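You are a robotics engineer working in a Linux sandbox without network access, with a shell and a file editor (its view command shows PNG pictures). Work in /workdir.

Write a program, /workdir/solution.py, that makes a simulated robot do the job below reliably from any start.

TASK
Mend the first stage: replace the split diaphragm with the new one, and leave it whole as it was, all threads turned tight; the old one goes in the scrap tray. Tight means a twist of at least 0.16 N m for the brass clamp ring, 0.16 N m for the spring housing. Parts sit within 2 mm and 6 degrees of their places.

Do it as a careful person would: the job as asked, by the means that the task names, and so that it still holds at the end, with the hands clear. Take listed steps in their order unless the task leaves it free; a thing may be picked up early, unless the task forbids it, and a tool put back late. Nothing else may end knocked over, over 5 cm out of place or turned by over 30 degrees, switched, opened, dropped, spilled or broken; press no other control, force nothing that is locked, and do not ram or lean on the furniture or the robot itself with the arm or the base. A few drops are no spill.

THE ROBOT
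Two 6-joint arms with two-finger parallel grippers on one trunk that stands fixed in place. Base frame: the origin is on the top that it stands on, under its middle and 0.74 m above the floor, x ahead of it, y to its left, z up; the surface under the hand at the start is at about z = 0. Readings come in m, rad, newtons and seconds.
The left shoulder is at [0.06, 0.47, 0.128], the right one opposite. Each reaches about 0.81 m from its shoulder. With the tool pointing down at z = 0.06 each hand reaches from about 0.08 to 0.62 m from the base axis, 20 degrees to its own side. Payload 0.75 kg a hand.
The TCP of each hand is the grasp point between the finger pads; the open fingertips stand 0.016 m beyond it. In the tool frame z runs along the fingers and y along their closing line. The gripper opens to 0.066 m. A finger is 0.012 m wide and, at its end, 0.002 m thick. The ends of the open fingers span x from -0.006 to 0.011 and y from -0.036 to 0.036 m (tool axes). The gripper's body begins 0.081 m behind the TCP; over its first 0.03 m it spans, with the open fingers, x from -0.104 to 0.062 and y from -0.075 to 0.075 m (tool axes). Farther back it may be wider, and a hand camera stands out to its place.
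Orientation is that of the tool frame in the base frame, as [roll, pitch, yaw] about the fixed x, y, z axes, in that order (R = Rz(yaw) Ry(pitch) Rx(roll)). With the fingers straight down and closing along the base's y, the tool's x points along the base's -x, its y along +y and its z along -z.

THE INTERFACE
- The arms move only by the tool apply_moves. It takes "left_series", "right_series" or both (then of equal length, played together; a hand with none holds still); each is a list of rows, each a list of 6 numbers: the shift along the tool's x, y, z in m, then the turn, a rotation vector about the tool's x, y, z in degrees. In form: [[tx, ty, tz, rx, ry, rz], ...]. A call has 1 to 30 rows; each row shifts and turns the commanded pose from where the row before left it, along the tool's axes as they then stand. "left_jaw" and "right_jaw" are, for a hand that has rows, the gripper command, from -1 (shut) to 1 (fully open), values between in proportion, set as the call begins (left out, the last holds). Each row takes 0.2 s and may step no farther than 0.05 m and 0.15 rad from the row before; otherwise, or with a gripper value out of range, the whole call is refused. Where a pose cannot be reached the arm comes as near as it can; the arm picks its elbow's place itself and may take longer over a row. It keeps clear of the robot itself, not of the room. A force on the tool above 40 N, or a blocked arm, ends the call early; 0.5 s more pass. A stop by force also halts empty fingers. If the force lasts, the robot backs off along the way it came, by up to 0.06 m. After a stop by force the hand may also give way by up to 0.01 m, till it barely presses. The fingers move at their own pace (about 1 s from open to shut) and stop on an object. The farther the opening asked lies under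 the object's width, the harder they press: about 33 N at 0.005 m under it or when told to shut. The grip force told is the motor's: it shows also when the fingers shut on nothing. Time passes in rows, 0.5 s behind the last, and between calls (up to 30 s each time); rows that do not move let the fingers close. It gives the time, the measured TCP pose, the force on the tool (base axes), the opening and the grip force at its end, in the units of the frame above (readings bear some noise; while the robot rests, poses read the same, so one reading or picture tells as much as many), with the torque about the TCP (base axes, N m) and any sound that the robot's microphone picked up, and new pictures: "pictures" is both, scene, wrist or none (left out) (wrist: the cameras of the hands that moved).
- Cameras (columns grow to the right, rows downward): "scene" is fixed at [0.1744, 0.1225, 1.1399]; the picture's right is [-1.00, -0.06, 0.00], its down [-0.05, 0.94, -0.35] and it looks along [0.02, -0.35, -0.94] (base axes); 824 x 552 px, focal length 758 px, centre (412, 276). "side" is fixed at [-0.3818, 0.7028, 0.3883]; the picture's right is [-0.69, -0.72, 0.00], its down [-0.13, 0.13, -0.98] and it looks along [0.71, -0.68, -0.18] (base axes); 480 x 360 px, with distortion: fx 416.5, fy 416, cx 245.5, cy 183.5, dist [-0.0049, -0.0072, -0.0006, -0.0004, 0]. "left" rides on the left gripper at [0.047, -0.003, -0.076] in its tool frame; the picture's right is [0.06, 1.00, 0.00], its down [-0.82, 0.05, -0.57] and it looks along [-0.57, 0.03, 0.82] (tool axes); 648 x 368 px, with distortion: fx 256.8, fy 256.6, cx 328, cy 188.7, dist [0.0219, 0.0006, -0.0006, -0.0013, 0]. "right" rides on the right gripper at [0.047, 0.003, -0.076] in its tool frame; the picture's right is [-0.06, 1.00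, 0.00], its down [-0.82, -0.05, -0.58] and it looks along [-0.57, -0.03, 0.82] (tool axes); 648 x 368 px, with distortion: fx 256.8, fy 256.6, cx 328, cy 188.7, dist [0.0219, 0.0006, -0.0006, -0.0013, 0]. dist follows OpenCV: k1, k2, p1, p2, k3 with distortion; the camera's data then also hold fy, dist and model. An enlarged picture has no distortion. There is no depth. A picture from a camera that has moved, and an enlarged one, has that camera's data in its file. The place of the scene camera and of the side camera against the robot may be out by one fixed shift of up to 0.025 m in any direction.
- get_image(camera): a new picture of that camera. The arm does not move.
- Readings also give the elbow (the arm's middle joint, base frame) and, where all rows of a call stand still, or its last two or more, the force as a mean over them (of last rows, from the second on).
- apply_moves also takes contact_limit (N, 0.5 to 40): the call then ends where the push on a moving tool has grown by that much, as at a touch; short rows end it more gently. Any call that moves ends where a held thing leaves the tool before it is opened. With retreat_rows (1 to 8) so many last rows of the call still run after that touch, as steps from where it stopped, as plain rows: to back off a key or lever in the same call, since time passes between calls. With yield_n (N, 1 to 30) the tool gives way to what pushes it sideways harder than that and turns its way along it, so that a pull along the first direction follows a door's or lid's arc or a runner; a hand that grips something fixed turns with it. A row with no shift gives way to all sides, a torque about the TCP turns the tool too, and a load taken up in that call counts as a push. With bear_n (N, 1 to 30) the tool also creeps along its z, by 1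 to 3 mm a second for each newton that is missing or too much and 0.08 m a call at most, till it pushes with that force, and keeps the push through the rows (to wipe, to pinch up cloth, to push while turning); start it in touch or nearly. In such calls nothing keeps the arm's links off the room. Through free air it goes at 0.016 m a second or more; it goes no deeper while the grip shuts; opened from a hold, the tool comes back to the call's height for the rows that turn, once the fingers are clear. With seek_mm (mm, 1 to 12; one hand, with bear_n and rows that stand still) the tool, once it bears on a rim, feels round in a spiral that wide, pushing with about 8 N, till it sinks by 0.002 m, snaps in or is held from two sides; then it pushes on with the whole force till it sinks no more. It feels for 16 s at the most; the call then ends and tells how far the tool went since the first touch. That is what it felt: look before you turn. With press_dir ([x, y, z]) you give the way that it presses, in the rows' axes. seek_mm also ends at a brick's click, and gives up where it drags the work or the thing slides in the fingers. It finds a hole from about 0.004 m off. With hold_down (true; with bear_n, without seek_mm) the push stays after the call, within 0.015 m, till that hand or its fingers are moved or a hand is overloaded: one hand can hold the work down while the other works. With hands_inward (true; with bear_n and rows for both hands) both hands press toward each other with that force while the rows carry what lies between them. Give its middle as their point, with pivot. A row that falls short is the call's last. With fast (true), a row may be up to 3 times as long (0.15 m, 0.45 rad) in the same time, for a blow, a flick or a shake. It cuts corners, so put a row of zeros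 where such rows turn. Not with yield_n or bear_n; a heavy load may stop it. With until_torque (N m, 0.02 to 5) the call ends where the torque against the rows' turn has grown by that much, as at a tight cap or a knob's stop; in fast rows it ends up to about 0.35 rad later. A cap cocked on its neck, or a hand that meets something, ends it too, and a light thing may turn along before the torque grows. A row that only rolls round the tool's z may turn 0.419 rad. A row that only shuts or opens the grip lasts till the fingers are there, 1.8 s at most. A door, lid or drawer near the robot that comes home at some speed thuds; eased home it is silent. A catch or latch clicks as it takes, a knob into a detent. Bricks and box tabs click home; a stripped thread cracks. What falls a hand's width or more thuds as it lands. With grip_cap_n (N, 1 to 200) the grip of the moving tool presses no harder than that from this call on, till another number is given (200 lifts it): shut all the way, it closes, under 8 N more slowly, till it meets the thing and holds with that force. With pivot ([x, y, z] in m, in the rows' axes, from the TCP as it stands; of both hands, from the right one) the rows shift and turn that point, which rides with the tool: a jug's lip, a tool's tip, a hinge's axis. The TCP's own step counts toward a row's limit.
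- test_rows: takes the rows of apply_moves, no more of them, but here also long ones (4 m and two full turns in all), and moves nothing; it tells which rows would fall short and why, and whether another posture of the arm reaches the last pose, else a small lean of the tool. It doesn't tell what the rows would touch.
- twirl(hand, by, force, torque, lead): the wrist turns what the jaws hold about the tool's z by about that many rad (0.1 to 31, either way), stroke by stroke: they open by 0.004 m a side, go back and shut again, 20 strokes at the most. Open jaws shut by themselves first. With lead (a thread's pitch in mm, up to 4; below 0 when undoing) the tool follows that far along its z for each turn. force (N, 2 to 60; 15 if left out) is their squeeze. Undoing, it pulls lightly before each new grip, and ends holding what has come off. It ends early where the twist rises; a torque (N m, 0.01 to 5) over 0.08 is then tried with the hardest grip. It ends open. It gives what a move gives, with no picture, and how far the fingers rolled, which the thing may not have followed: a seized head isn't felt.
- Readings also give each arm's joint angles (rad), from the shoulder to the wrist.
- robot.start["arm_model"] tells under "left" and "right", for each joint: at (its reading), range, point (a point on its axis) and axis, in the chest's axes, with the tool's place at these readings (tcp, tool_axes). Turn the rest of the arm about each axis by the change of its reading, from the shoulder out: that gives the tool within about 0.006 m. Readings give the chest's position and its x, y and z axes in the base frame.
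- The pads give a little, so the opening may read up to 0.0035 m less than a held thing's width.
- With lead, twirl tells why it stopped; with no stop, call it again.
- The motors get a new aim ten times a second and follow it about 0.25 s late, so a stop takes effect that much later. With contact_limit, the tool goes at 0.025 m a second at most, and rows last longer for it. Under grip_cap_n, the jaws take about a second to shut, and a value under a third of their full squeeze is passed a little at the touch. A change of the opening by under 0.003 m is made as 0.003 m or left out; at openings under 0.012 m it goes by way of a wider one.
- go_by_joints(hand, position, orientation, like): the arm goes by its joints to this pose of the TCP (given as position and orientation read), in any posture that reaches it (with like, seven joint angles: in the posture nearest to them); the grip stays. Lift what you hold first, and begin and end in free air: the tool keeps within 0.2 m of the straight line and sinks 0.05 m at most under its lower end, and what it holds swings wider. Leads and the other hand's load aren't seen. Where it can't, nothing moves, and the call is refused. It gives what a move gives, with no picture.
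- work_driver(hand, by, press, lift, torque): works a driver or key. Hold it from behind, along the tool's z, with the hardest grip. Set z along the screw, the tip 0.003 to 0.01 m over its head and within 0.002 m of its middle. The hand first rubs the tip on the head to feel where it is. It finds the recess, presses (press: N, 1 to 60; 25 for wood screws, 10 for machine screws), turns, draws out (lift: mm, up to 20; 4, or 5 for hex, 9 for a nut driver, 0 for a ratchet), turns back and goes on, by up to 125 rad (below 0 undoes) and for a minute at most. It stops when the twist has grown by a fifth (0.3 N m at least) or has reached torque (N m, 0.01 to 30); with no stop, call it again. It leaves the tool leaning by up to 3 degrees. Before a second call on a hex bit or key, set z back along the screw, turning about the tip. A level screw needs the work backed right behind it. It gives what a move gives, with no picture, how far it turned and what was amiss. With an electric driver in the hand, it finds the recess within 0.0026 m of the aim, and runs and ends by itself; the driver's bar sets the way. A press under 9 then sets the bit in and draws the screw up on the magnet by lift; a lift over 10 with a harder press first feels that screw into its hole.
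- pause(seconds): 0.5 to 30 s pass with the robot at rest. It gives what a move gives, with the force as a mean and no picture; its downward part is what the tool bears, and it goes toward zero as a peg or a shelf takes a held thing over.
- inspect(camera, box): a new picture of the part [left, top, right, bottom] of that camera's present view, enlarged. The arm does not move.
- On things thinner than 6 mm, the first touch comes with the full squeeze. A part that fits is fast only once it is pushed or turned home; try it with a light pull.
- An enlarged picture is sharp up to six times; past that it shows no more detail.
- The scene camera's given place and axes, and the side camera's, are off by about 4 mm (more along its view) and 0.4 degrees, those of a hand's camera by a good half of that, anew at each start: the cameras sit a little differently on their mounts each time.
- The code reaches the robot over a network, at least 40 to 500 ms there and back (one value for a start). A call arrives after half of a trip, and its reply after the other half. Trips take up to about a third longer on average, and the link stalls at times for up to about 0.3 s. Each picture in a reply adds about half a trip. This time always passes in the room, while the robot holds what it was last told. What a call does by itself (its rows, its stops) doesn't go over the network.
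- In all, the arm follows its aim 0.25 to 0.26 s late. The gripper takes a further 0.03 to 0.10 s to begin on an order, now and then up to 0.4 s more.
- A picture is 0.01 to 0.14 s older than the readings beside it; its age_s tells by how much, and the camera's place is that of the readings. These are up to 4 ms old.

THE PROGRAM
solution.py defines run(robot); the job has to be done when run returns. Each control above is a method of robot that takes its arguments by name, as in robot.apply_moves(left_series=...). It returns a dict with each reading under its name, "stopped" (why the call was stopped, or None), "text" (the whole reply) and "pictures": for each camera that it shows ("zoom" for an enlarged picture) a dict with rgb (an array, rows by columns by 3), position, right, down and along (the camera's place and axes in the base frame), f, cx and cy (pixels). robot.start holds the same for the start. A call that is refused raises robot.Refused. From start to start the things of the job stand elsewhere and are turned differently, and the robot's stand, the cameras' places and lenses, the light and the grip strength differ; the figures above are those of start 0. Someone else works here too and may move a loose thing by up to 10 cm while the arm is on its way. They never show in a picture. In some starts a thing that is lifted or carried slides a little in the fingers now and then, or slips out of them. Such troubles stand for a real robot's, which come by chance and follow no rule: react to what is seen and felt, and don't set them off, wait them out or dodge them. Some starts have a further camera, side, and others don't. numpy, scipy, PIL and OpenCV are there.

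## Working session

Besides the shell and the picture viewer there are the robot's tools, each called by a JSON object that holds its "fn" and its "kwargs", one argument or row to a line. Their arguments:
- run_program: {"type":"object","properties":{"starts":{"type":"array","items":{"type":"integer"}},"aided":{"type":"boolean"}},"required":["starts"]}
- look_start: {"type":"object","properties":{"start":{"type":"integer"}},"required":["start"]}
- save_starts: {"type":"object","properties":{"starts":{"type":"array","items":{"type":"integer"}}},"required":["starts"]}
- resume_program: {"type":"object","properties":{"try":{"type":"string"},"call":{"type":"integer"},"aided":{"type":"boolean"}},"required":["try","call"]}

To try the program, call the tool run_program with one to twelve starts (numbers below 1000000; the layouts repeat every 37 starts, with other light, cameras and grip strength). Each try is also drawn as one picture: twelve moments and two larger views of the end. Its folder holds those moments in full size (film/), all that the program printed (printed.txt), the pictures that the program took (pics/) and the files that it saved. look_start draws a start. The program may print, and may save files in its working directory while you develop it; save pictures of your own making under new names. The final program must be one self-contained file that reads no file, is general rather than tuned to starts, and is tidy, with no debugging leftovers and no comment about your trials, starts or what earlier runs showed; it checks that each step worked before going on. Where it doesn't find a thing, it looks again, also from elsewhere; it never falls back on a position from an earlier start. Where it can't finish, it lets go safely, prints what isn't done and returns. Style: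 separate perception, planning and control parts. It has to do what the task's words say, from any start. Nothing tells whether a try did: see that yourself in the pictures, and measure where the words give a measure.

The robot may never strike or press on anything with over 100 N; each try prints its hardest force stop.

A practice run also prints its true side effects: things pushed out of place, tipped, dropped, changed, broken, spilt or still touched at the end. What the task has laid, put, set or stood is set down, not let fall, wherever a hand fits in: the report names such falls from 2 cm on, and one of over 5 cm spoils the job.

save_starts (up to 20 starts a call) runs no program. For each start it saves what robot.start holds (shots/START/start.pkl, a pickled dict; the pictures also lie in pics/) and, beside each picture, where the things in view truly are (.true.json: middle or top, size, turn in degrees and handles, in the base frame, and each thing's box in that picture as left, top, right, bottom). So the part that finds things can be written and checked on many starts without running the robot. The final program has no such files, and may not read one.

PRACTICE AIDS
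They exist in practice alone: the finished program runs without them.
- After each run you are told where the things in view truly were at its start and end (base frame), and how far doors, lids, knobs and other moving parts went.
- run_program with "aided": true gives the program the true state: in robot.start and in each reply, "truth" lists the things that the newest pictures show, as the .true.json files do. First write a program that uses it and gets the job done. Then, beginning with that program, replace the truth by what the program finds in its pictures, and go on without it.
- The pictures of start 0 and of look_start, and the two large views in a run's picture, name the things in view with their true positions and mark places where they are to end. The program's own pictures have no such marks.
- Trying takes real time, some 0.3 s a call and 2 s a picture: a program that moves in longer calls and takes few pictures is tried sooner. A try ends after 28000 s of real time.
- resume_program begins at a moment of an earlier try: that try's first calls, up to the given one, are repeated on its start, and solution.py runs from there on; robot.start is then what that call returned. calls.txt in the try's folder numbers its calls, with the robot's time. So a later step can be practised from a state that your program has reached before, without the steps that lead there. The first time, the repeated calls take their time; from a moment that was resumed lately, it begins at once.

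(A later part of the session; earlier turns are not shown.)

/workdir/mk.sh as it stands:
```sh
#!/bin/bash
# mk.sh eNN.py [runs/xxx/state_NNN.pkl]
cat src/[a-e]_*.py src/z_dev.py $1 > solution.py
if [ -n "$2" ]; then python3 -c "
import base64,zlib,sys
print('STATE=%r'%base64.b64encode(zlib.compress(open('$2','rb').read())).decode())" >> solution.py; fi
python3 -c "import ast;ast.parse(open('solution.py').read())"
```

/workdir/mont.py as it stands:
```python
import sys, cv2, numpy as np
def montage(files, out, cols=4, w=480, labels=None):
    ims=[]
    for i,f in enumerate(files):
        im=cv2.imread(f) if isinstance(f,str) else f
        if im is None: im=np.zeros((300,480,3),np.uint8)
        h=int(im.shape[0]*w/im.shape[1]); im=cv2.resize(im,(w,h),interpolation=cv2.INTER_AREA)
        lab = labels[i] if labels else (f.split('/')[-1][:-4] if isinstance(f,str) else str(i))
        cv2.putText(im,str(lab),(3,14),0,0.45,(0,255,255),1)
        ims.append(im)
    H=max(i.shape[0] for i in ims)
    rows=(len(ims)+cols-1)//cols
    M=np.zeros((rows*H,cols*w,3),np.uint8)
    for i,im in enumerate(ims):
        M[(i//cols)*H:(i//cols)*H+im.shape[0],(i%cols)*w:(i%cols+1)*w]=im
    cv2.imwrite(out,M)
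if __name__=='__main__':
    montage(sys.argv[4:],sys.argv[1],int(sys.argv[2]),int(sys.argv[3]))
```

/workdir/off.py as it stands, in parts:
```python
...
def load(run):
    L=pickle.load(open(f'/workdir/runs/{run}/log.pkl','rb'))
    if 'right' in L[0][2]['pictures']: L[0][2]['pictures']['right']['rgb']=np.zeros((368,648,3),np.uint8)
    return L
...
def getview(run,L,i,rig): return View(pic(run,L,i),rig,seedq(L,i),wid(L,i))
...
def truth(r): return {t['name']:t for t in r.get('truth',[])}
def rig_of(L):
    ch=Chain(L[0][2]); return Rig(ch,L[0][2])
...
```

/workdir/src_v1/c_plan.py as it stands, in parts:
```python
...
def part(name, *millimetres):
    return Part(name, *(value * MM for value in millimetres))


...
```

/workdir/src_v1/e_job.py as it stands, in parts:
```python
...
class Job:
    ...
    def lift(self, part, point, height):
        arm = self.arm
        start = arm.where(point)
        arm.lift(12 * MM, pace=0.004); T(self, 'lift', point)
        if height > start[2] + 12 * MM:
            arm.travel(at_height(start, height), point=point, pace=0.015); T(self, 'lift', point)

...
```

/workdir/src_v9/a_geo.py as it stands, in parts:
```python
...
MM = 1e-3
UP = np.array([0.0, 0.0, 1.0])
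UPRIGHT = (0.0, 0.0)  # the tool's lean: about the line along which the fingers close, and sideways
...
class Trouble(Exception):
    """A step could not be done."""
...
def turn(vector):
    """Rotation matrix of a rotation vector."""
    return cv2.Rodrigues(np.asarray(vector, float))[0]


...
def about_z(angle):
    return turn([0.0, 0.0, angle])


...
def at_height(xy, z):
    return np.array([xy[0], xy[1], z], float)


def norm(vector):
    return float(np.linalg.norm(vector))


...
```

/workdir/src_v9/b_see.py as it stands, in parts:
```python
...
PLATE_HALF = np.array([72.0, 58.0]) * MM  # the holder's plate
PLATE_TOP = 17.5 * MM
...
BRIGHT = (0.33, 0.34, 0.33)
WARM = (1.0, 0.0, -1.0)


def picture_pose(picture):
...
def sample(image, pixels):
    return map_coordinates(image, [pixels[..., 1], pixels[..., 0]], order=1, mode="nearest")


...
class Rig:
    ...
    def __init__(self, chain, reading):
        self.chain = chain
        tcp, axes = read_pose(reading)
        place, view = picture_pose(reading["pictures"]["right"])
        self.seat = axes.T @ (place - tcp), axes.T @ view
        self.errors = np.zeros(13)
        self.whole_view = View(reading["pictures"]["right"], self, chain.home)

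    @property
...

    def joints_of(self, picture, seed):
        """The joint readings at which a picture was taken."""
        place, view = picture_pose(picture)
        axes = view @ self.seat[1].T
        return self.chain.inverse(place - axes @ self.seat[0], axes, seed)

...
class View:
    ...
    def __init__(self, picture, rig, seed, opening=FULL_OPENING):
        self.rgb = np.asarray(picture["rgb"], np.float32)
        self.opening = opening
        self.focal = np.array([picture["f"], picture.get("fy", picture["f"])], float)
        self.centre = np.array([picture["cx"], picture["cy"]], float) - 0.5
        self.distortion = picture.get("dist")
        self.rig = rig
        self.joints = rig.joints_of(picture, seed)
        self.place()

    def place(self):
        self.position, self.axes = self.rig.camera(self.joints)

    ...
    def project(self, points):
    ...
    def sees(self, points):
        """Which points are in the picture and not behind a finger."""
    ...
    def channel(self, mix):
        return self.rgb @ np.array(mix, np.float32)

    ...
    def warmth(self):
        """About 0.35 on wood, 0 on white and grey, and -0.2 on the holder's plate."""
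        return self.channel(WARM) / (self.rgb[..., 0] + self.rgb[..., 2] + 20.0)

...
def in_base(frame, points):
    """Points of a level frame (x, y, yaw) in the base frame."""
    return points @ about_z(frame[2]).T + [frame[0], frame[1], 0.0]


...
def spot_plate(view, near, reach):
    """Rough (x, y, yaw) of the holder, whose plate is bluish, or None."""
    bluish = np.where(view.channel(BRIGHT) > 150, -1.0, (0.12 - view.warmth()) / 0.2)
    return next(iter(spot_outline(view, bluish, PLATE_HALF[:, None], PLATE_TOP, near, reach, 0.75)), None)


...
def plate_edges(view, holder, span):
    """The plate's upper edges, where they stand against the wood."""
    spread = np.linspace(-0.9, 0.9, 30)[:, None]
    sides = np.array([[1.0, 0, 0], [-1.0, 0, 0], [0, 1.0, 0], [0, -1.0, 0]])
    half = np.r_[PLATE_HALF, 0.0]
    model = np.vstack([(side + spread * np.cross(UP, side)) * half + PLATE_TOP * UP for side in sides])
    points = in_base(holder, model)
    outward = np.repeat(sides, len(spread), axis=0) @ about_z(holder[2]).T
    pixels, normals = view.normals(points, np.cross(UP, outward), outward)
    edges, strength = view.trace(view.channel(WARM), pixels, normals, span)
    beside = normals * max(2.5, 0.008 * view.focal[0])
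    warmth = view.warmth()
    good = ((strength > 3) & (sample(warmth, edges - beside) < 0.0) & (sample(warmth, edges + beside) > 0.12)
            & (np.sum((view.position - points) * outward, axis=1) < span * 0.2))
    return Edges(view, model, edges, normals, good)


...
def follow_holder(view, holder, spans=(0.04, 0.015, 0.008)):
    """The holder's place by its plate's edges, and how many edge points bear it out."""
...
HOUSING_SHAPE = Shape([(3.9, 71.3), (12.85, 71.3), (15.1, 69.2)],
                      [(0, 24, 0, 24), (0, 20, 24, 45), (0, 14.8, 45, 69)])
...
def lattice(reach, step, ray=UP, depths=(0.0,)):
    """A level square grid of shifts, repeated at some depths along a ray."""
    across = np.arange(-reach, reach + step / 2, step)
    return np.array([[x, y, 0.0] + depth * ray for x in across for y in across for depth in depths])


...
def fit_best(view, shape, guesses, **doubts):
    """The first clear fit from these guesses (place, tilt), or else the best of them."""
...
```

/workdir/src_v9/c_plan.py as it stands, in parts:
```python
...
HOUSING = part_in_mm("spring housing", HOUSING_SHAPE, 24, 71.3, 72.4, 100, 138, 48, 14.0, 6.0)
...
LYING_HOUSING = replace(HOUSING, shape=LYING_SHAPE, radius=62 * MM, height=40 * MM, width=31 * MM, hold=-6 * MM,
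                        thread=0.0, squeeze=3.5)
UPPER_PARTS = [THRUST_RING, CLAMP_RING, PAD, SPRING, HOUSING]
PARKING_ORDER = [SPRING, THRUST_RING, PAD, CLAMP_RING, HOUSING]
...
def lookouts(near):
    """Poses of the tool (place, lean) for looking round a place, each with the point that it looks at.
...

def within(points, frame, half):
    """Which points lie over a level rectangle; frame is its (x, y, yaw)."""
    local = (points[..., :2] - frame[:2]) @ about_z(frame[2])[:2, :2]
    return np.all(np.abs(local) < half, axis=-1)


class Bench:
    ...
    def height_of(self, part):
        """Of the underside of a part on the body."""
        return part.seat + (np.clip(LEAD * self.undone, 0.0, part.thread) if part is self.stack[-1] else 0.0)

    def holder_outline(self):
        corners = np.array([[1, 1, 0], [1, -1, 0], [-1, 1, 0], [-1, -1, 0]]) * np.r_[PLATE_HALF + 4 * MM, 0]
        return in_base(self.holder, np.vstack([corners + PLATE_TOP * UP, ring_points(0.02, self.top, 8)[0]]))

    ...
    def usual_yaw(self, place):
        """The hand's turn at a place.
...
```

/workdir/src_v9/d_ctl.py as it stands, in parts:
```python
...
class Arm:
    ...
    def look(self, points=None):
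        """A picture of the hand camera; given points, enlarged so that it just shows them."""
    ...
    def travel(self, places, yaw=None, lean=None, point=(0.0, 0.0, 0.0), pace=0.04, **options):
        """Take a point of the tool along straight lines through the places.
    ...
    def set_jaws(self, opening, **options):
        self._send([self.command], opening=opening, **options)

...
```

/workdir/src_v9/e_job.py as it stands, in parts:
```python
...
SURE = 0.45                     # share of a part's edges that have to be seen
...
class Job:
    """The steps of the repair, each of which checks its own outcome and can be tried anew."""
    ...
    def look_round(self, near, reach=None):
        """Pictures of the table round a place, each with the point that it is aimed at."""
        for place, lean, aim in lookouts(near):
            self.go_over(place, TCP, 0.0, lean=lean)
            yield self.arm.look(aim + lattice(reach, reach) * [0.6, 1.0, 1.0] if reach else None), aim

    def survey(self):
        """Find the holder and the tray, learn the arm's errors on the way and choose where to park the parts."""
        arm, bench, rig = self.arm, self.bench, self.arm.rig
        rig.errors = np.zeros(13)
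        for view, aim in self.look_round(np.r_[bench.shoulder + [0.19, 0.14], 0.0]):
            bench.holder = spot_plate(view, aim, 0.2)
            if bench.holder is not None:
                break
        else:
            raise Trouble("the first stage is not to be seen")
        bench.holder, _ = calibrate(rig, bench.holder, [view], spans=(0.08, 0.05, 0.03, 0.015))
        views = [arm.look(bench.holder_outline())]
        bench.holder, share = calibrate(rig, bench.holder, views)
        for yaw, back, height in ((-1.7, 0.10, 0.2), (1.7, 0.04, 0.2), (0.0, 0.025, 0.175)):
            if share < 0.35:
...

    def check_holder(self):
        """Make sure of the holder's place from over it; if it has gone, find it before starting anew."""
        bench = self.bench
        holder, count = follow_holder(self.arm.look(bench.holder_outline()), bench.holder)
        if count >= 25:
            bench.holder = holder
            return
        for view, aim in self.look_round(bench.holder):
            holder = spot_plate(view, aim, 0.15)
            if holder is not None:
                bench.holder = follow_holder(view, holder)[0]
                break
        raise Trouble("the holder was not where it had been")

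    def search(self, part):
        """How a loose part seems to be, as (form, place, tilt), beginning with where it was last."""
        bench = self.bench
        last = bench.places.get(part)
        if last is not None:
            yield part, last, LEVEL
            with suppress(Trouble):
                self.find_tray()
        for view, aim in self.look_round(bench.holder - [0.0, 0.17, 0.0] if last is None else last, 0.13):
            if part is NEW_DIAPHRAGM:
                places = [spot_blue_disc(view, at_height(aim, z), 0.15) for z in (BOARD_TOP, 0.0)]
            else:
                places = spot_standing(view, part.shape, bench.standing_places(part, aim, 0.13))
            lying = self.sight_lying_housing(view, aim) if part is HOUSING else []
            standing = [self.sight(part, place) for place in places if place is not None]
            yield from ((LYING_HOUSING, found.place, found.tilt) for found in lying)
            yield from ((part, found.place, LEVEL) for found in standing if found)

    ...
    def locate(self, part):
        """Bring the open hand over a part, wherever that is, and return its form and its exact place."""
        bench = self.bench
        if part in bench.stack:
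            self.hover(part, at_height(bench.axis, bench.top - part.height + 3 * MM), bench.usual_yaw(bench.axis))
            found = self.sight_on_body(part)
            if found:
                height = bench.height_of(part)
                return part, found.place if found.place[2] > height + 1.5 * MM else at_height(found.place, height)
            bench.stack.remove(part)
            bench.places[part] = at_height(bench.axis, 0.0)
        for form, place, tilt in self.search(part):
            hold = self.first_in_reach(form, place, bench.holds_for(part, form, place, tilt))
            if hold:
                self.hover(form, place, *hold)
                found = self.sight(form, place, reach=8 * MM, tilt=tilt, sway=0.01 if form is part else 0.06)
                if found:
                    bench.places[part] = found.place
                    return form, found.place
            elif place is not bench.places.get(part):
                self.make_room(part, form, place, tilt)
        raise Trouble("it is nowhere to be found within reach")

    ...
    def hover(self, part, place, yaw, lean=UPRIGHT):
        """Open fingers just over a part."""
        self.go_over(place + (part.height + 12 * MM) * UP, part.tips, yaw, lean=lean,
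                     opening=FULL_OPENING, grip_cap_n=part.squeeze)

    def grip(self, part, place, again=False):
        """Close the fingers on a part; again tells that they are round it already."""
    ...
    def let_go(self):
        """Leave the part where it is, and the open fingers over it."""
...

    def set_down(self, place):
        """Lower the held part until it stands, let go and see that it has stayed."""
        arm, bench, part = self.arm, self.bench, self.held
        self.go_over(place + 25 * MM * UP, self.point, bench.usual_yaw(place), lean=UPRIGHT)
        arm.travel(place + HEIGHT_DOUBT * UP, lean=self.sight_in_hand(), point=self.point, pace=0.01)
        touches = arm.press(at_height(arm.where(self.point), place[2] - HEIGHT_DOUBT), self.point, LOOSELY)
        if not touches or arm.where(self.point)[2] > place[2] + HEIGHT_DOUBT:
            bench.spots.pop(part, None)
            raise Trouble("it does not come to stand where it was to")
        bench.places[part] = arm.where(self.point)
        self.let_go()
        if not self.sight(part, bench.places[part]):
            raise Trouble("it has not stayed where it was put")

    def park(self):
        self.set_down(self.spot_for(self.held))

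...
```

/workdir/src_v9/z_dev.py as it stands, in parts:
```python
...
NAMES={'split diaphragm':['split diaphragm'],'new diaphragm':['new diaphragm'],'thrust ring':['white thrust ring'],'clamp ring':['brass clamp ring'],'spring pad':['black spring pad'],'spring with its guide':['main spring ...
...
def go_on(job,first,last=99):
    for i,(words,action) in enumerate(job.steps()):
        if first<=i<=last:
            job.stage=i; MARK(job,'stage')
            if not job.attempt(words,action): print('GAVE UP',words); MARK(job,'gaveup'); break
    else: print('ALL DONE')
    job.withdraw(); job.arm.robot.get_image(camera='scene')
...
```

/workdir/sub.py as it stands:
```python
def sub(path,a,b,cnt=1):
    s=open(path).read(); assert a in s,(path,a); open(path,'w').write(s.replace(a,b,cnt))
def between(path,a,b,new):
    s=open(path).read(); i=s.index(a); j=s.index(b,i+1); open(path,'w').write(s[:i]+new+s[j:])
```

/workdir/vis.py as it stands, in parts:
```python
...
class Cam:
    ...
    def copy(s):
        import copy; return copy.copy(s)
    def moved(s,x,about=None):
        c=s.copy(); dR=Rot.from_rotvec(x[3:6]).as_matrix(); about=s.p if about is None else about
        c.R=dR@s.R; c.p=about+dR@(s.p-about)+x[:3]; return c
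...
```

View /workdir/pics/t34.png

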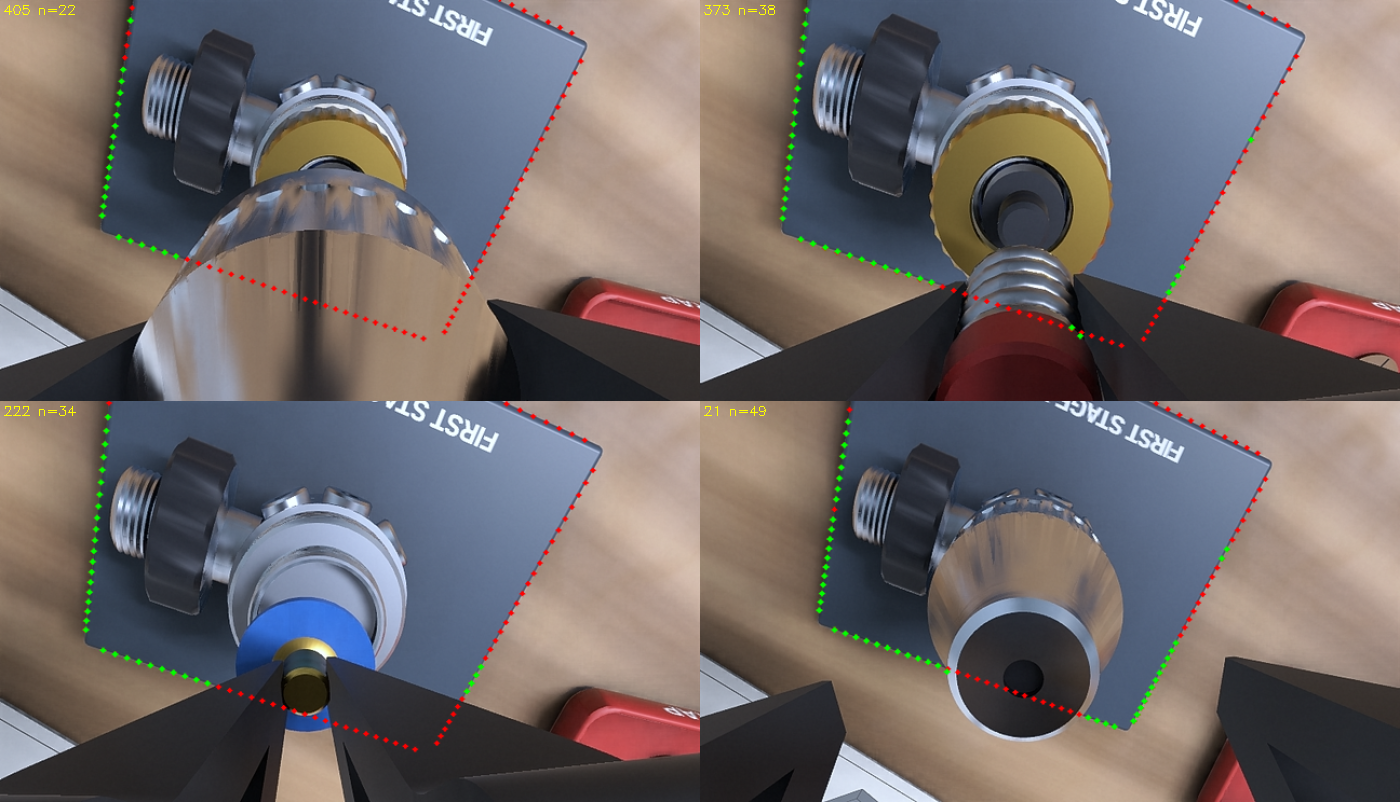

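```bash
cd /workdir && cat > t35.py <<'E'
from off import *
import os
seen={}
for d in sorted(glob.glob('runs/0[3-5]*_start*'),reverse=True):
    s=int(d.split('start')[1])
    if s in seen or not os.path.exists(d+'/log.pkl') or not os.path.exists(d+'/c003_zoom.png') or not os.path.exists(d+'/c002_right.png'): continue
    seen[s]=d.split('/')[1]
out=[]
for s,run in sorted(seen.items()):
    try:
        L=load(run); rig=rig_of(L)
        F=pickle.load(open(f'runs/{run}/fits.pkl','rb')); h=F[0]['holder']
        rig.errors=L[F[0]['n']][2]['rig'].copy(); v=getview(run,L,2,rig)
    except Exception as e: print(s,'x',e); continue
    def med(p):
        px=v.project(p); ok=v.sees(p); return np.median(np.stack([sample(v.rgb[...,c],px[ok]) for c in range(3)],-1),0)
    g=lattice(0.09,0.004); ins=within(g,np.zeros(3),PLATE_HALF-0.004)&~within(g,np.zeros(3),PLATE_HALF-0.016); o=within(g,np.zeros(3),PLATE_HALF+0.025)&~within(g,np.zeros(3),PLATE_HALF+0.010)
    P=med(in_base(h,g[ins]+PLATE_TOP*UP)); W=med(in_base(h,g[o])); Fg=np.median(np.vstack([v.rgb[300:360,130:200].reshape(-1,3),v.rgb[300:360,450:520].reshape(-1,3)]),0)
    A=np.median(v.rgb[:150].reshape(-1,3),0)
    w=lambda c:(c[0]-c[2])/(c[0]+c[2]+20); gg=lambda c:np.log(c[0]*c[2]/c[1]**2)
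    out.append((w(W),s,run,P,W,Fg,A))
out.sort(key=lambda o:o[0])
w=lambda c:(c[0]-c[2])/(c[0]+c[2]+20); gg=lambda c:np.log(c[0]*c[2]/c[1]**2); lr=lambda c:np.log(c[0]/c[2])
for o in out: print(o[1],'plate',o[3].round(),'%.2f'%w(o[3]),'wood',o[4].round(),'%.2f'%w(o[4]),'finger',o[5].round(),'all %.2f'%w(o[6]),'| lr p %.2f w %.2f f %.2f | gg p %.2f w %.2f f %.2f'%(lr(o[3]),lr(o[4]),lr(o[5]),gg(o[3]),gg(o[4]),gg(o[5])))
pickle.dump(out,open('pics/casts.pkl','wb'))
E
python3 t35.py
```

```text
112 x list index out of range
126 x list index out of range
173 plate [ 68.  81. 103.] -0.18 wood [147. 125. 109.] 0.14 finger [42. 45. 52.] all 0.14 | lr p -0.42 w 0.30 f -0.21 | gg p 0.06 w 0.02 f 0.08
47 plate [60. 71. 86.] -0.16 wood [123. 103.  88.] 0.15 finger [25. 27. 30.] all 0.16 | lr p -0.36 w 0.34 f -0.18 | gg p 0.04 w 0.02 f 0.03
90 plate [60. 69. 86.] -0.16 wood [124. 102.  88.] 0.16 finger [30. 31. 34.] all 0.16 | lr p -0.36 w 0.34 f -0.13 | gg p 0.07 w 0.04 f 0.06
169 plate [57. 69. 83.] -0.16 wood [127. 107.  90.] 0.16 finger [28. 30. 32.] all 0.16 | lr p -0.38 w 0.35 f -0.13 | gg p 0.01 w -0.01 f -0.00
88 plate [ 94. 103. 123.] -0.12 wood [183. 153. 131.] 0.16 finger [49. 51. 57.] all 0.16 | lr p -0.27 w 0.34 f -0.15 | gg p 0.09 w 0.02 f 0.07
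111 plate [ 83.  96. 115.] -0.15 wood [169. 141. 120.] 0.16 finger [44. 46. 50.] all 0.17 | lr p -0.33 w 0.35 f -0.13 | gg p 0.04 w 0.02 f 0.04
56 plate [ 72.  84. 101.] -0.15 wood [147. 123. 104.] 0.16 finger [38. 40. 43.] all 0.17 | lr p -0.34 w 0.35 f -0.12 | gg p 0.04 w 0.01 f 0.02
0 plate [56. 65. 79.] -0.15 wood [119.  98.  83.] 0.16 finger [31. 32. 35.] all 0.17 | lr p -0.34 w 0.36 f -0.12 | gg p 0.05 w 0.04 f 0.06
9 plate [61. 72. 88.] -0.16 wood [131. 109.  92.] 0.16 finger [18. 21. 23.] all 0.16 | lr p -0.37 w 0.36 f -0.25 | gg p 0.04 w 0.01 f -0.06
78 plate [ 80.  94. 110.] -0.14 wood [152. 130. 106.] 0.17 finger [37. 40. 42.] all 0.16 | lr p -0.31 w 0.36 f -0.13 | gg p -0.01 w -0.04 f -0.03
5 plate [69. 80. 96.] -0.15 wood [146. 122. 101.] 0.17 finger [32. 34. 36.] all 0.18 | lr p -0.33 w 0.37 f -0.12 | gg p 0.02 w -0.01 f -0.00
89 plate [62. 72. 88.] -0.15 wood [136. 112.  93.] 0.17 finger [54. 61. 70.] all 0.17 | lr p -0.34 w 0.37 f -0.26 | gg p 0.04 w 0.00 f 0.02
53 plate [53. 62. 73.] -0.14 wood [113.  94.  77.] 0.17 finger [26. 27. 28.] all 0.18 | lr p -0.33 w 0.38 f -0.07 | gg p 0.00 w -0.01 f -0.00
27 plate [ 74.  86. 101.] -0.14 wood [145. 121. 100.] 0.17 finger [37. 38. 39.] all 0.18 | lr p -0.32 w 0.38 f -0.05 | gg p 0.01 w -0.02 f -0.00
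149 plate [51. 60. 74.] -0.16 wood [115.  95.  79.] 0.17 finger [25. 26. 28.] all 0.17 | lr p -0.37 w 0.38 f -0.11 | gg p 0.05 w 0.01 f 0.03
8 plate [59. 68. 81.] -0.14 wood [114.  95.  78.] 0.17 finger [23. 25. 27.] all 0.16 | lr p -0.32 w 0.38 f -0.16 | gg p 0.03 w -0.02 f -0.01
175 plate [71. 82. 98.] -0.14 wood [142. 117.  97.] 0.17 finger [42. 44. 48.] all 0.17 | lr p -0.32 w 0.38 f -0.13 | gg p 0.04 w 0.01 f 0.04
148 plate [ 75.  84. 103.] -0.14 wood [160. 129. 110.] 0.17 finger [42. 42. 45.] all 0.18 | lr p -0.31 w 0.38 f -0.07 | gg p 0.09 w 0.06 f 0.07
7 plate [ 74.  84. 100.] -0.13 wood [142. 116.  97.] 0.17 finger [36. 37. 38.] all 0.18 | lr p -0.30 w 0.38 f -0.05 | gg p 0.04 w 0.01 f -0.00
122 plate [71. 81. 97.] -0.14 wood [135. 110.  92.] 0.18 finger [34. 35. 37.] all 0.18 | lr p -0.31 w 0.39 f -0.08 | gg p 0.04 w 0.02 f 0.03
170 plate [ 75.  84. 100.] -0.13 wood [146. 118.  99.] 0.18 finger [41. 41. 43.] all 0.17 | lr p -0.29 w 0.39 f -0.05 | gg p 0.06 w 0.03 f 0.05
167 plate [69. 78. 94.] -0.14 wood [140. 115.  95.] 0.18 finger [36. 37. 40.] all 0.17 | lr p -0.31 w 0.39 f -0.11 | gg p 0.05 w 0.00 f 0.05
172 plate [69. 76. 91.] -0.12 wood [136. 109.  92.] 0.18 finger [35. 36. 39.] all 0.18 | lr p -0.28 w 0.39 f -0.11 | gg p 0.08 w 0.05 f 0.05
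150 plate [72. 80. 94.] -0.12 wood [140. 113.  95.] 0.18 finger [34. 34. 36.] all 0.18 | lr p -0.27 w 0.39 f -0.06 | gg p 0.05 w 0.03 f 0.06
127 plate [65. 73. 86.] -0.13 wood [132. 107.  89.] 0.18 finger [33. 34. 35.] all 0.19 | lr p -0.29 w 0.40 f -0.06 | gg p 0.04 w 0.02 f -0.00
15 plate [71. 82. 96.] -0.13 wood [150. 126. 101.] 0.18 finger [43. 45. 47.] all 0.18 | lr p -0.30 w 0.39 f -0.09 | gg p 0.00 w -0.04 f -0.00
87 plate [ 74.  88. 106.] -0.16 wood [143. 117.  96.] 0.18 finger [36. 41. 44.] all 0.16 | lr p -0.36 w 0.40 f -0.20 | gg p 0.01 w -0.01 f -0.06
129 plate [73. 83. 98.] -0.13 wood [158. 128. 106.] 0.18 finger [34. 34. 36.] all 0.20 | lr p -0.29 w 0.40 f -0.06 | gg p 0.05 w 0.03 f 0.06
114 plate [ 75.  86. 101.] -0.13 wood [163. 132. 109.] 0.18 finger [44. 44. 46.] all 0.18 | lr p -0.30 w 0.40 f -0.04 | gg p 0.03 w 0.01 f 0.04
120 plate [64. 73. 89.] -0.14 wood [139. 113.  93.] 0.18 finger [31. 32. 34.] all 0.18 | lr p -0.32 w 0.41 f -0.09 | gg p 0.06 w 0.01 f 0.03
118 plate [64. 73. 84.] -0.12 wood [123. 100.  82.] 0.19 finger [29. 30. 31.] all 0.20 | lr p -0.28 w 0.41 f -0.07 | gg p 0.01 w -0.00 f -0.00
44 plate [ 85.  96. 110.] -0.12 wood [162. 132. 108.] 0.19 finger [43. 44. 45.] all 0.20 | lr p -0.26 w 0.41 f -0.05 | gg p 0.01 w -0.00 f -0.00
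130 plate [74. 83. 99.] -0.13 wood [153. 125. 102.] 0.19 finger [43. 45. 49.] all 0.19 | lr p -0.29 w 0.41 f -0.13 | gg p 0.06 w 0.01 f 0.04
171 plate [67. 74. 88.] -0.12 wood [146. 118.  97.] 0.19 finger [35. 36. 39.] all 0.20 | lr p -0.27 w 0.41 f -0.11 | gg p 0.08 w 0.02 f 0.05
113 plate [63. 71. 84.] -0.12 wood [129. 103.  85.] 0.19 finger [29. 29. 30.] all 0.18 | lr p -0.28 w 0.42 f -0.03 | gg p 0.05 w 0.03 f 0.03
17 plate [ 88.  98. 115.] -0.12 wood [177. 144. 118.] 0.19 finger [42. 43. 45.] all 0.19 | lr p -0.26 w 0.41 f -0.07 | gg p 0.05 w 0.00 f 0.02
1 plate [74. 82. 99.] -0.13 wood [158. 127. 104.] 0.19 finger [38. 39. 42.] all 0.18 | lr p -0.29 w 0.41 f -0.10 | gg p 0.08 w 0.02 f 0.05
128 plate [58. 67. 77.] -0.13 wood [116.  94.  75.] 0.19 finger [29. 30. 31.] all 0.19 | lr p -0.29 w 0.43 f -0.07 | gg p 0.00 w -0.02 f -0.00
124 plate [63. 73. 88.] -0.15 wood [121.  97.  79.] 0.19 finger [31. 32. 34.] all 0.17 | lr p -0.33 w 0.43 f -0.09 | gg p 0.04 w 0.01 f 0.03
37 plate [70. 78. 92.] -0.12 wood [145. 116.  95.] 0.19 finger [36. 36. 37.] all 0.19 | lr p -0.27 w 0.42 f -0.03 | gg p 0.06 w 0.02 f 0.03
116 plate [61. 68. 80.] -0.12 wood [129. 103.  84.] 0.19 finger [35. 35. 37.] all 0.20 | lr p -0.28 w 0.43 f -0.06 | gg p 0.05 w 0.02 f 0.06
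86 plate [45. 50. 60.] -0.12 wood [90. 71. 57.] 0.20 finger [18. 18. 19.] all 0.19 | lr p -0.28 w 0.45 f -0.05 | gg p 0.06 w 0.02 f 0.05
115 plate [71. 79. 92.] -0.11 wood [137. 110.  89.] 0.20 finger [34. 33. 34.] all 0.19 | lr p -0.25 w 0.43 f 0.00 | gg p 0.05 w 0.01 f 0.06
91 plate [66. 76. 85.] -0.11 wood [130. 107.  84.] 0.20 finger [32. 33. 32.] all 0.20 | lr p -0.26 w 0.43 f 0.00 | gg p -0.02 w -0.04 f -0.06
92 plate [64. 72. 83.] -0.12 wood [139. 112.  90.] 0.20 finger [29. 30. 30.] all 0.21 | lr p -0.27 w 0.43 f -0.03 | gg p 0.03 w -0.01 f -0.03
165 plate [64. 73. 84.] -0.12 wood [126. 101.  81.] 0.20 finger [33. 33. 33.] all 0.18 | lr p -0.27 w 0.44 f 0.00 | gg p 0.02 w 0.00 f 0.00
40 plate [59. 67. 78.] -0.12 wood [131. 106.  83.] 0.20 finger [28. 28. 29.] all 0.20 | lr p -0.27 w 0.45 f -0.04 | gg p 0.01 w -0.03 f 0.04
2 plate [73. 80. 91.] -0.10 wood [142. 113.  90.] 0.21 finger [36. 35. 35.] all 0.20 | lr p -0.22 w 0.45 f 0.03 | gg p 0.04 w 0.01 f 0.03
93 plate [71. 80. 92.] -0.11 wood [148. 119.  94.] 0.21 finger [35. 36. 37.] all 0.21 | lr p -0.25 w 0.46 f -0.06 | gg p 0.03 w -0.02 f -0.00
166 plate [73. 78. 92.] -0.10 wood [158. 123. 100.] 0.21 finger [34. 33. 34.] all 0.22 | lr p -0.23 w 0.46 f 0.00 | gg p 0.09 w 0.05 f 0.06
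123 plate [73. 77. 89.] -0.08 wood [135. 103.  84.] 0.21 finger [118. 102. 119.] all 0.20 | lr p -0.19 w 0.47 f -0.01 | gg p 0.10 w 0.07 f 0.30
168 plate [75. 84. 94.] -0.10 wood [149. 119.  93.] 0.21 finger [42. 42. 41.] all 0.22 | lr p -0.23 w 0.47 f 0.02 | gg p -0.01 w -0.02 f -0.02
74 plate [69. 75. 85.] -0.10 wood [142. 111.  89.] 0.21 finger [33. 32. 33.] all 0.22 | lr p -0.22 w 0.47 f 0.00 | gg p 0.05 w 0.02 f 0.06
6 plate [63. 68. 77.] -0.09 wood [128. 101.  80.] 0.21 finger [29. 29. 28.] all 0.23 | lr p -0.20 w 0.47 f 0.04 | gg p 0.04 w 0.01 f -0.04
41 plate [74. 81. 93.] -0.10 wood [138. 108.  86.] 0.21 finger [33. 32. 32.] all 0.20 | lr p -0.23 w 0.47 f 0.03 | gg p 0.04 w 0.03 f 0.03
49 plate [77. 83. 95.] -0.09 wood [152. 119.  95.] 0.21 finger [38. 36. 36.] all 0.22 | lr p -0.20 w 0.47 f 0.05 | gg p 0.05 w 0.01 f 0.05
151 plate [67. 73. 86.] -0.11 wood [145. 114.  90.] 0.21 finger [34. 33. 33.] all 0.21 | lr p -0.24 w 0.47 f 0.03 | gg p 0.07 w 0.00 f 0.03
121 plate [62. 67. 76.] -0.09 wood [121.  94.  75.] 0.21 finger [31. 30. 30.] all 0.22 | lr p -0.20 w 0.48 f 0.03 | gg p 0.05 w 0.02 f 0.03
125 plate [66. 72. 80.] -0.08 wood [136. 109.  85.] 0.21 finger [34. 33. 33.] all 0.22 | lr p -0.19 w 0.48 f 0.03 | gg p 0.02 w -0.02 f 0.03
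164 plate [54. 60. 67.] -0.09 wood [113.  88.  69.] 0.22 finger [26. 25. 25.] all 0.23 | lr p -0.21 w 0.50 f 0.04 | gg p 0.01 w 0.01 f 0.04
174 plate [70. 77. 85.] -0.09 wood [135. 107.  83.] 0.22 finger [41. 41. 42.] all 0.22 | lr p -0.20 w 0.49 f -0.02 | gg p 0.01 w -0.02 f 0.02
50 plate [74. 83. 95.] -0.11 wood [151. 119.  92.] 0.22 finger [41. 41. 41.] all 0.22 | lr p -0.25 w 0.50 f 0.00 | gg p 0.01 w -0.03 f 0.00
3 plate [ 82.  91. 101.] -0.09 wood [174. 141. 106.] 0.23 finger [45. 44. 42.] all 0.22 | lr p -0.21 w 0.50 f 0.07 | gg p -0.01 w -0.07 f -0.02
75 plate [63. 70. 78.] -0.09 wood [138. 107.  82.] 0.23 finger [31. 30. 30.] all 0.23 | lr p -0.20 w 0.52 f 0.03 | gg p 0.01 w -0.02 f 0.03
77 plate [62. 67. 75.] -0.08 wood [131. 103.  77.] 0.23 finger [29. 29. 27.] all 0.23 | lr p -0.19 w 0.53 f 0.07 | gg p 0.02 w -0.04 f -0.07
4 plate [ 94. 100. 111.] -0.08 wood [174. 135. 102.] 0.24 finger [45. 42. 40.] all 0.22 | lr p -0.17 w 0.53 f 0.12 | gg p 0.04 w -0.02 f 0.02
119 plate [76. 80. 87.] -0.06 wood [148. 113.  86.] 0.25 finger [34. 32. 31.] all 0.24 | lr p -0.14 w 0.55 f 0.09 | gg p 0.03 w -0.01 f 0.03
117 plate [90. 91. 98.] -0.04 wood [177. 134. 102.] 0.25 finger [45. 40. 38.] all 0.26 | lr p -0.09 w 0.55 f 0.17 | gg p 0.06 w 0.00 f 0.07
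```

```bash
cd /workdir && for r in 043 044 045 046 047; do grep -h ">> drop spring housing" runs/${r}_start*/out.txt 2>/dev/null | cut -c1-120; done; echo; grep -l "slipped out" runs/0[2-5]*_start*/out.txt | while read f; do grep -q ">> " $f || { echo $f; grep -B3 -m1 "slipped out" $f | cut -c1-130 | sed -n '1,2p;4p'; }; done; cat sub.py; cat e22.py
```

```text
>> drop spring housing # 56 from 152 side 0.0 w 0 ([0, 0, 78], 0)
>> drop spring housing # 61 from 144 side 0.004 w 0 ([0, 0, 78], 0)
>> drop spring housing # 60 from 146 side 0.0 w 0 ([0, 0, 78], 0)
>> drop spring housing # 63 from 158 side 0.0 w 0 ([-209, -15, -17], 105)
>> drop spring housing # 63 from 158 side 0.0 w 0 ([0, 0, 78], 0)

runs/022_start13/out.txt
  File "solution.py", line 776, in _send
    stopped = self._apply(rows[first:first + 30], commands[first:first + 30][-1], **options)
    raise Dropped("it slipped out of the fingers")
runs/027_start10/out.txt
#457 put_on.pick.lift t=673 p=[222.3 -59.7  14.5] tilt=[0.5 0. ] j6=-0.07 F=[0, 1, -9] Tz=-0.04 w=47.9 stops so far: 1, the hardes
#458 lower_in.go_over.travel t=675 p=[220.  -60.2 156.1] tilt=[ 0.1 -0.1] j6=-0.06 F=[3, 6, 4] Tz=-0.01 w=0.0 stops so far: 1, the
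Trying to fit the spring housing: it slipped out of the fingers.
runs/028_start18/out.txt
#281 put_on.pick.lift t=415 p=[ 210.6 -160.1   11.2] tilt=[-0.2  0.2] j6=-0.00 F=[0, 1, -6] Tz=0.0 w=38.1 
#282 lower_in.go_over.travel t=417 p=[ 210.1 -159.9  107.7] tilt=[ 0.4 -0.1] j6=-0.00 F=[0, 0, 2] Tz=0.04 w=0.0 stopped in row 4 (
Trying to fit the clamp ring: it slipped out of the fingers.
runs/030_start37/out.txt
#165 set_down.go_over.travel t=276 p=[ 271.4 -313.3  118.4] tilt=[-0.2  0.1] j6=0.04 F=[-1, -2, -6] Tz=0.01 w=24.2 
#166 set_down.go_over.travel t=280 p=[ 140.7 -210.   101.8] tilt=[-0.5 -0.4] j6=0.03 F=[0, -2, -2] Tz=0.01 w=0.0 heard: thud | sto
Trying to take off the thrust ring: it slipped out of the fingers.
runs/048_start112/out.txt
#53 set_down.go_over.travel t=79 p=[ 293.  -360.   157.8] tilt=[0.1 0.2] j6=-2.87 F=[1, 1, -7] Tz=-0.03 w=48.1 
#54 set_down.go_over.travel t=82 p=[ 246.4 -209.3  156.1] tilt=[-0.3 -0.4] j6=-0.11 F=[1, 2, 2] Tz=0.06 w=0.0 heard: thud | stoppe
Trying to take off the spring housing: it slipped out of the fingers.
runs/048_start116/out.txt
#225 lower_in.go_over.travel t=342 p=[ 280.4 -538.3  109.4] tilt=[-0.3 -0.3] j6=1.28 F=[0, 1, -7] Tz=-0.04 w=7.7 
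#226 lower_in.go_over.travel t=344 p=[ 276.1 -545.6  111.4] tilt=[-0.3 -0.4] j6=-0.54 F=[1, 0, 0] Tz=0.02 w=0.0 heard: thud | stop
Trying to fit the new diaphragm: it slipped out of the fingers.
runs/054_start175/out.txt
#60 fetch.pick.lift t=105 p=[ 265.1 -329.7   93.7] tilt=[-0.5  0.6] j6=-2.88 F=[2, 1, -10] Tz=0.0 w=48.2 
#61 fetch.pick.travel t=108 p=[ 265.  -328.2  154.7] tilt=[ 0.4 -0.1] j6=-2.89 F=[-1, -1, -2] Tz=-0.01 w=0.0 stopped in row 6 (rig
Trying to take off the spring housing: it slipped out of the fingers.
def sub(path,a,b,cnt=1):
    s=open(path).read(); assert a in s,(path,a); open(path,'w').write(s.replace(a,b,cnt))
def between(path,a,b,new):
    s=open(path).read(); i=s.index(a); j=s.index(b,i+1); open(path,'w').write(s[:i]+new+s[j:])
def main(r):
    job,d=restore(r); go_on(job,d['stage'])
```

```bash
cd /workdir && cat > ed.py <<'E'
from sub import *
B,C,J='src/b_see.py','src/c_plan.py','src/e_job.py'
sub(B,'''WARM = (1.0, 0.0, -1.0)
''','''WARM = (1.0, 0.0, -1.0)
WOOD = np.array([0.21, 0.0, -0.20])  # the table's hue without a cast, as logarithms of red, green and blue
''')
sub(B,'''        self.errors = np.zeros(13)
        self.whole_view''','''        self.errors = np.zeros(13)
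        self.gains = np.ones(3, np.float32)  # that take out the camera's colour cast
        self.whole_view''')
sub(B,'''    def joints_of(self, picture, seed):''','''    def balance(self, view, aim):
        """Learn the colour cast from a view that shows mostly table round a point, and rid that view of it."""
        points = aim + lattice(0.2, 0.01)
        pixels = view.project(points[view.sees(points)])
        hues = np.log([sample(view.channel(mix), pixels) + 1.0 for mix in np.eye(3)])
        change = np.exp(WOOD - np.median(hues - hues[1], axis=1)).astype(np.float32)
        view.rgb, self.gains = view.rgb * change, self.gains * change

    def joints_of(self, picture, seed):''')
sub(B,'''np.asarray(picture["rgb"], np.float32)''','''np.asarray(picture["rgb"], np.float32) * rig.gains''')
sub(B,'''"""About 0.35 on wood, 0 on white and grey, and -0.2 on the holder's plate."""''','''"""About 0.2 on wood, 0 on white and grey, and -0.12 on the holder's plate."""''')
sub(B,'(sample(warmth, edges + beside) > 0.12)','(sample(warmth, edges + beside) > 0.1)')
E
python3 ed.py && cat > t36.py <<'E'
from off import *
out=pickle.load(open('pics/casts.pkl','rb'))
res=[]
for o in out:
    run=o[2]; L=load(run); rig=rig_of(L); v=getview(run,L,2,rig)
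    sh=rig.chain.points[0][:2]; aim=next(lookouts(np.r_[sh+[0.19,0.14],0.0]))[2]
    rig.balance(v,aim); W=o[4]*rig.gains; P=o[3]*rig.gains
    res.append([*np.log(rig.gains),np.log(W[0]/W[2]),np.log(W[0]*W[2]/W[1]**2),np.log(P[0]/P[2]),np.log(o[4][0]/o[4][2]),np.log(o[4][0]*o[4][2]/o[4][1]**2)])
res=np.array(res); print(res.mean(0),res.std(0),res.min(0),res.max(0),sep='\n')
E
python3 t36.py
```

```text
[ 0.042  0.    -0.067  0.531 -0.021 -0.166  0.422  0.005]
[0.048 0.    0.06  0.09  0.031 0.081 0.055 0.025]
[-0.05   0.    -0.23   0.449 -0.096 -0.241  0.3   -0.07 ]
[0.238 0.    0.04  0.864 0.02  0.109 0.549 0.065]
```

```bash
cd /workdir && cat > t36.py <<'E'
from off import *
out=pickle.load(open('pics/casts.pkl','rb'))
res=[]
for o in out:
    run=o[2]; L=load(run); rig=rig_of(L); v=getview(run,L,2,rig)
    sh=rig.chain.points[0][:2]; aim=next(lookouts(np.r_[sh+[0.19,0.14],0.0]))[2]
    row=[]
    def hue(rgb,sel):
        h=np.log(rgb+1.0); h=h-h[:,1:2]; w=h[:,0]-h[:,2]
        return np.median(h[w>np.percentile(w,sel)],0)
    p=aim+lattice(0.2,0.01); px=v.project(p[v.sees(p)]); rgb=np.stack([sample(v.rgb[...,c],px) for c in range(3)],-1)
    allp=v.rgb[::4,::4].reshape(-1,3)
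    W=np.log(o[4]/o[4][1]); P=np.log(o[3]/o[3][1])
    for h in (hue(rgb,50),hue(allp,50),hue(allp,60),hue(v.rgb[:184:4,::4].reshape(-1,3),0),hue(v.rgb[:184:4,::4].reshape(-1,3),40)):
        row+= [h[0],h[2],(W-h)[0]-(W-h)[2],(P-h)[0]-(P-h)[2]]
    res.append(row)
res=np.array(res).reshape(len(res),-1,4); print(res.mean(0),res.std(0),res.min(0),res.max(0),sep='\n')
E
python3 t36.py
```

```text
[[ 0.214 -0.225 -0.016 -0.714]
 [ 0.205 -0.222 -0.005 -0.702]
 [ 0.213 -0.234 -0.025 -0.722]
 [ 0.199 -0.201  0.023 -0.675]
 [ 0.217 -0.236 -0.031 -0.728]]
[[0.028 0.035 0.022 0.017]
 [0.027 0.033 0.021 0.02 ]
 [0.028 0.033 0.019 0.018]
 [0.027 0.033 0.022 0.023]
 [0.028 0.033 0.018 0.019]]
[[ 0.148 -0.307 -0.051 -0.762]
 [ 0.148 -0.301 -0.04  -0.74 ]
 [ 0.156 -0.313 -0.06  -0.76 ]
 [ 0.142 -0.281 -0.015 -0.72 ]
 [ 0.162 -0.315 -0.065 -0.769]]
[[ 0.292 -0.152  0.069 -0.651]
 [ 0.286 -0.145  0.071 -0.632]
 [ 0.294 -0.155  0.044 -0.648]
 [ 0.278 -0.124  0.093 -0.587]
 [ 0.297 -0.156  0.031 -0.648]]
```

```bash
cd /workdir && cat > ed.py <<'E'
from sub import *
B,C,J='src/b_see.py','src/c_plan.py','src/e_job.py'
sub(B,'[0.21, 0.0, -0.20]','[0.205, 0.0, -0.22]')
between(B,'    def balance(self','    def joints_of','''    def balance(self, view):
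        """Learn the colour cast from a view of the table, whose warmer half is wood, and rid that view of it."""
        warmth = view.warmth()
        hues = np.log(view.rgb[warmth >= np.median(warmth)] + 1.0)
        change = np.exp(WOOD - np.median(hues - hues[:, 1:2], axis=0)).astype(np.float32)
        view.rgb, self.gains = view.rgb * change, self.gains * change

''')
sub(J,'''            bench.holder = spot_plate(view, aim, 0.2)
''','''            rig.balance(view)
            bench.holder = spot_plate(view, aim, 0.2)
''')
between(J,'    def check_holder(self):','    def search(self','''    def check_holder(self):
        """Make sure of the holder's place from over it; if it has gone, find it before starting anew."""
        bench = self.bench
        if self.follow(self.arm.look(bench.holder_outline()), bench.holder):
            return
        if self.held:
            self.park()
        for view, aim in self.look_round(bench.holder):
            guess = spot_plate(view, aim, 0.15)
            if guess is not None and self.follow(view, guess):
                break
        raise Trouble("the holder was not to be seen where it had been")

    def follow(self, view, guess):
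        """Take the holder's place from a view that bears it out; little is needed to see that it has not moved."""
        holder, count = follow_holder(view, guess)
        if count >= 25:
            self.bench.holder = holder
        return count >= (12 if norm(holder[:2] - self.bench.holder[:2]) < 1 * MM else 25)

''')
sub(J,'''                return part, found.place if found.place[2] > height + 1.5 * MM else at_height(found.place, height)
''','''                return part, found.place if found.place[2] > height + 1.5 * MM else at_height(found.place, height)
            if part is HOUSING:
                self.straighten_housing()
''')
sub(J,'''    def set_down(self, place):''','''    def straighten_housing(self):
        """If the housing hangs askew on the parts under it, raise it by its neck until it is upright, and lower it."""
        arm, bench = self.arm, self.bench
        usual = bench.usual_yaw(bench.axis)
        self.hover(HOUSING, at_height(bench.axis, HOUSING.below), usual)
        view = arm.look(at_height(bench.axis, HOUSING.entry + NECK) + lattice(0.05, 0.05))
        found = fit_best(view, HOUSING_SHAPE, askew_poses(bench.axis), reach=9 * MM, doubt=3 * MM, sway=0.1)
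        if found.share < SURE:
            return
        neck = found.place + NECK * turn([*found.tilt, 0.0])[:, 2]
        x, y = neck[:2] - bench.axis
        self.hover(LYING_HOUSING, neck, usual + (np.arctan2(y, x) - usual + np.pi / 2) % np.pi - np.pi / 2)
        self.grip(LYING_HOUSING, neck)
        self.held, bench.undone = HOUSING, HOUSING.full_turn
        heights = HOUSING.entry + 8 * MM, bench.height_of(HOUSING) + 1 * MM
        arm.travel([at_height(bench.axis, height + NECK) for height in heights], point=self.point, pace=0.003)
        self.let_go()
        raise Trouble("it hung askew on the body and first had to be set straight")

    def set_down(self, place):''')
sub(C,'''UPPER_PARTS = [''','''NECK = 69 * MM  # over the housing's underside: where it is reckoned from when it is to swing
UPPER_PARTS = [''')
sub(C,'''def within(points''','''def askew_poses(axis):
    """How the housing may hang (place, tilt) when one side of its rim has caught on the clamp ring."""
    return [(at_height(axis, HOUSING.entry - 21 * MM * np.sin(slant)), slant * about_z(heading)[:2, 0])
            for slant, count in ((0.42, 14), (0.2, 7), (0.0, 1)) for heading in np.arange(count) * 2 * np.pi / count]


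def within(points''')
E
python3 ed.py
cat > e35.py <<'E'
def tru(r,part):
    r.get_image(camera='right'); t=r.truth[NAMES[part.name][0]]; b=r.truth['first stage body']['centre']
    return [round((t['centre'][0]-b[0])*1e3),round((t['centre'][1]-b[1])*1e3),round(t['foot_top_z'][0]*1e3)],t['tilt']
_pick=Job.pick; LEFT=3; RNG=None
def pick(job,part):
    global LEFT
    _pick(job,part); arm=job.arm; bench=job.bench
    if part is not HOUSING or LEFT==0: return
    LEFT-=1; a=RNG.uniform(0,2*np.pi); d=np.array([np.cos(a),np.sin(a)]); yaw=bench.usual_yaw(bench.axis)
    arm.travel(at_height(bench.axis,0.150),yaw,point=job.point)
    arm.travel(at_height(bench.axis+0.0035*d,0.105),point=job.point,pace=0.01)
    s=RNG.choice([0.1,0.25]); b=a-yaw
    arm.travel(at_height(bench.axis+0.0035*d,0.101-0.018*s),lean=(s*np.cos(b),-s*np.sin(b)),point=job.point,pace=0.01)
    arm.set_jaws(0.064); job.held=None; arm.lift(0.085); arm.travel(at_height(bench.axis,0.2),lean=UPRIGHT)
    print('>> cock #',arm.robot.n,'dir',round(np.degrees(a)),'s',s,tru(arm.robot,part))
    bench.stack.append(part); bench.undone=part.full_turn
    raise Trouble('cocked by the test')
Job.pick=pick
def main(r):
    global RNG
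    RNG=np.random.default_rng(int(abs(r.start['right_position'][0])*1e4+abs(r.start['right_position'][2])*1e5))
    globals()['TRIES']=10
    job=Job(r); r.job=job; go_on(job,0,2)
E
./mk.sh e22.py runs/054_start175/state_062.pkl; grep -n "gains" src/*.py | head
```

```text
src/b_see.py:63:        self.gains = np.ones(3, np.float32)  # that take out the camera's colour cast
src/b_see.py:75:        view.rgb, self.gains = view.rgb * change, self.gains * change
src/b_see.py:108:        self.rgb = np.asarray(picture["rgb"], np.float32) * rig.gains
src/b_see.py:281:    """The plate's upper edges, where they stand against the wood."""
src/b_see.py:307:    """The outlines of the two open fingertips against a lighter ground."""
```

```bash
cd /workdir && ./mk.sh e35.py
```

```text
(no output)
```

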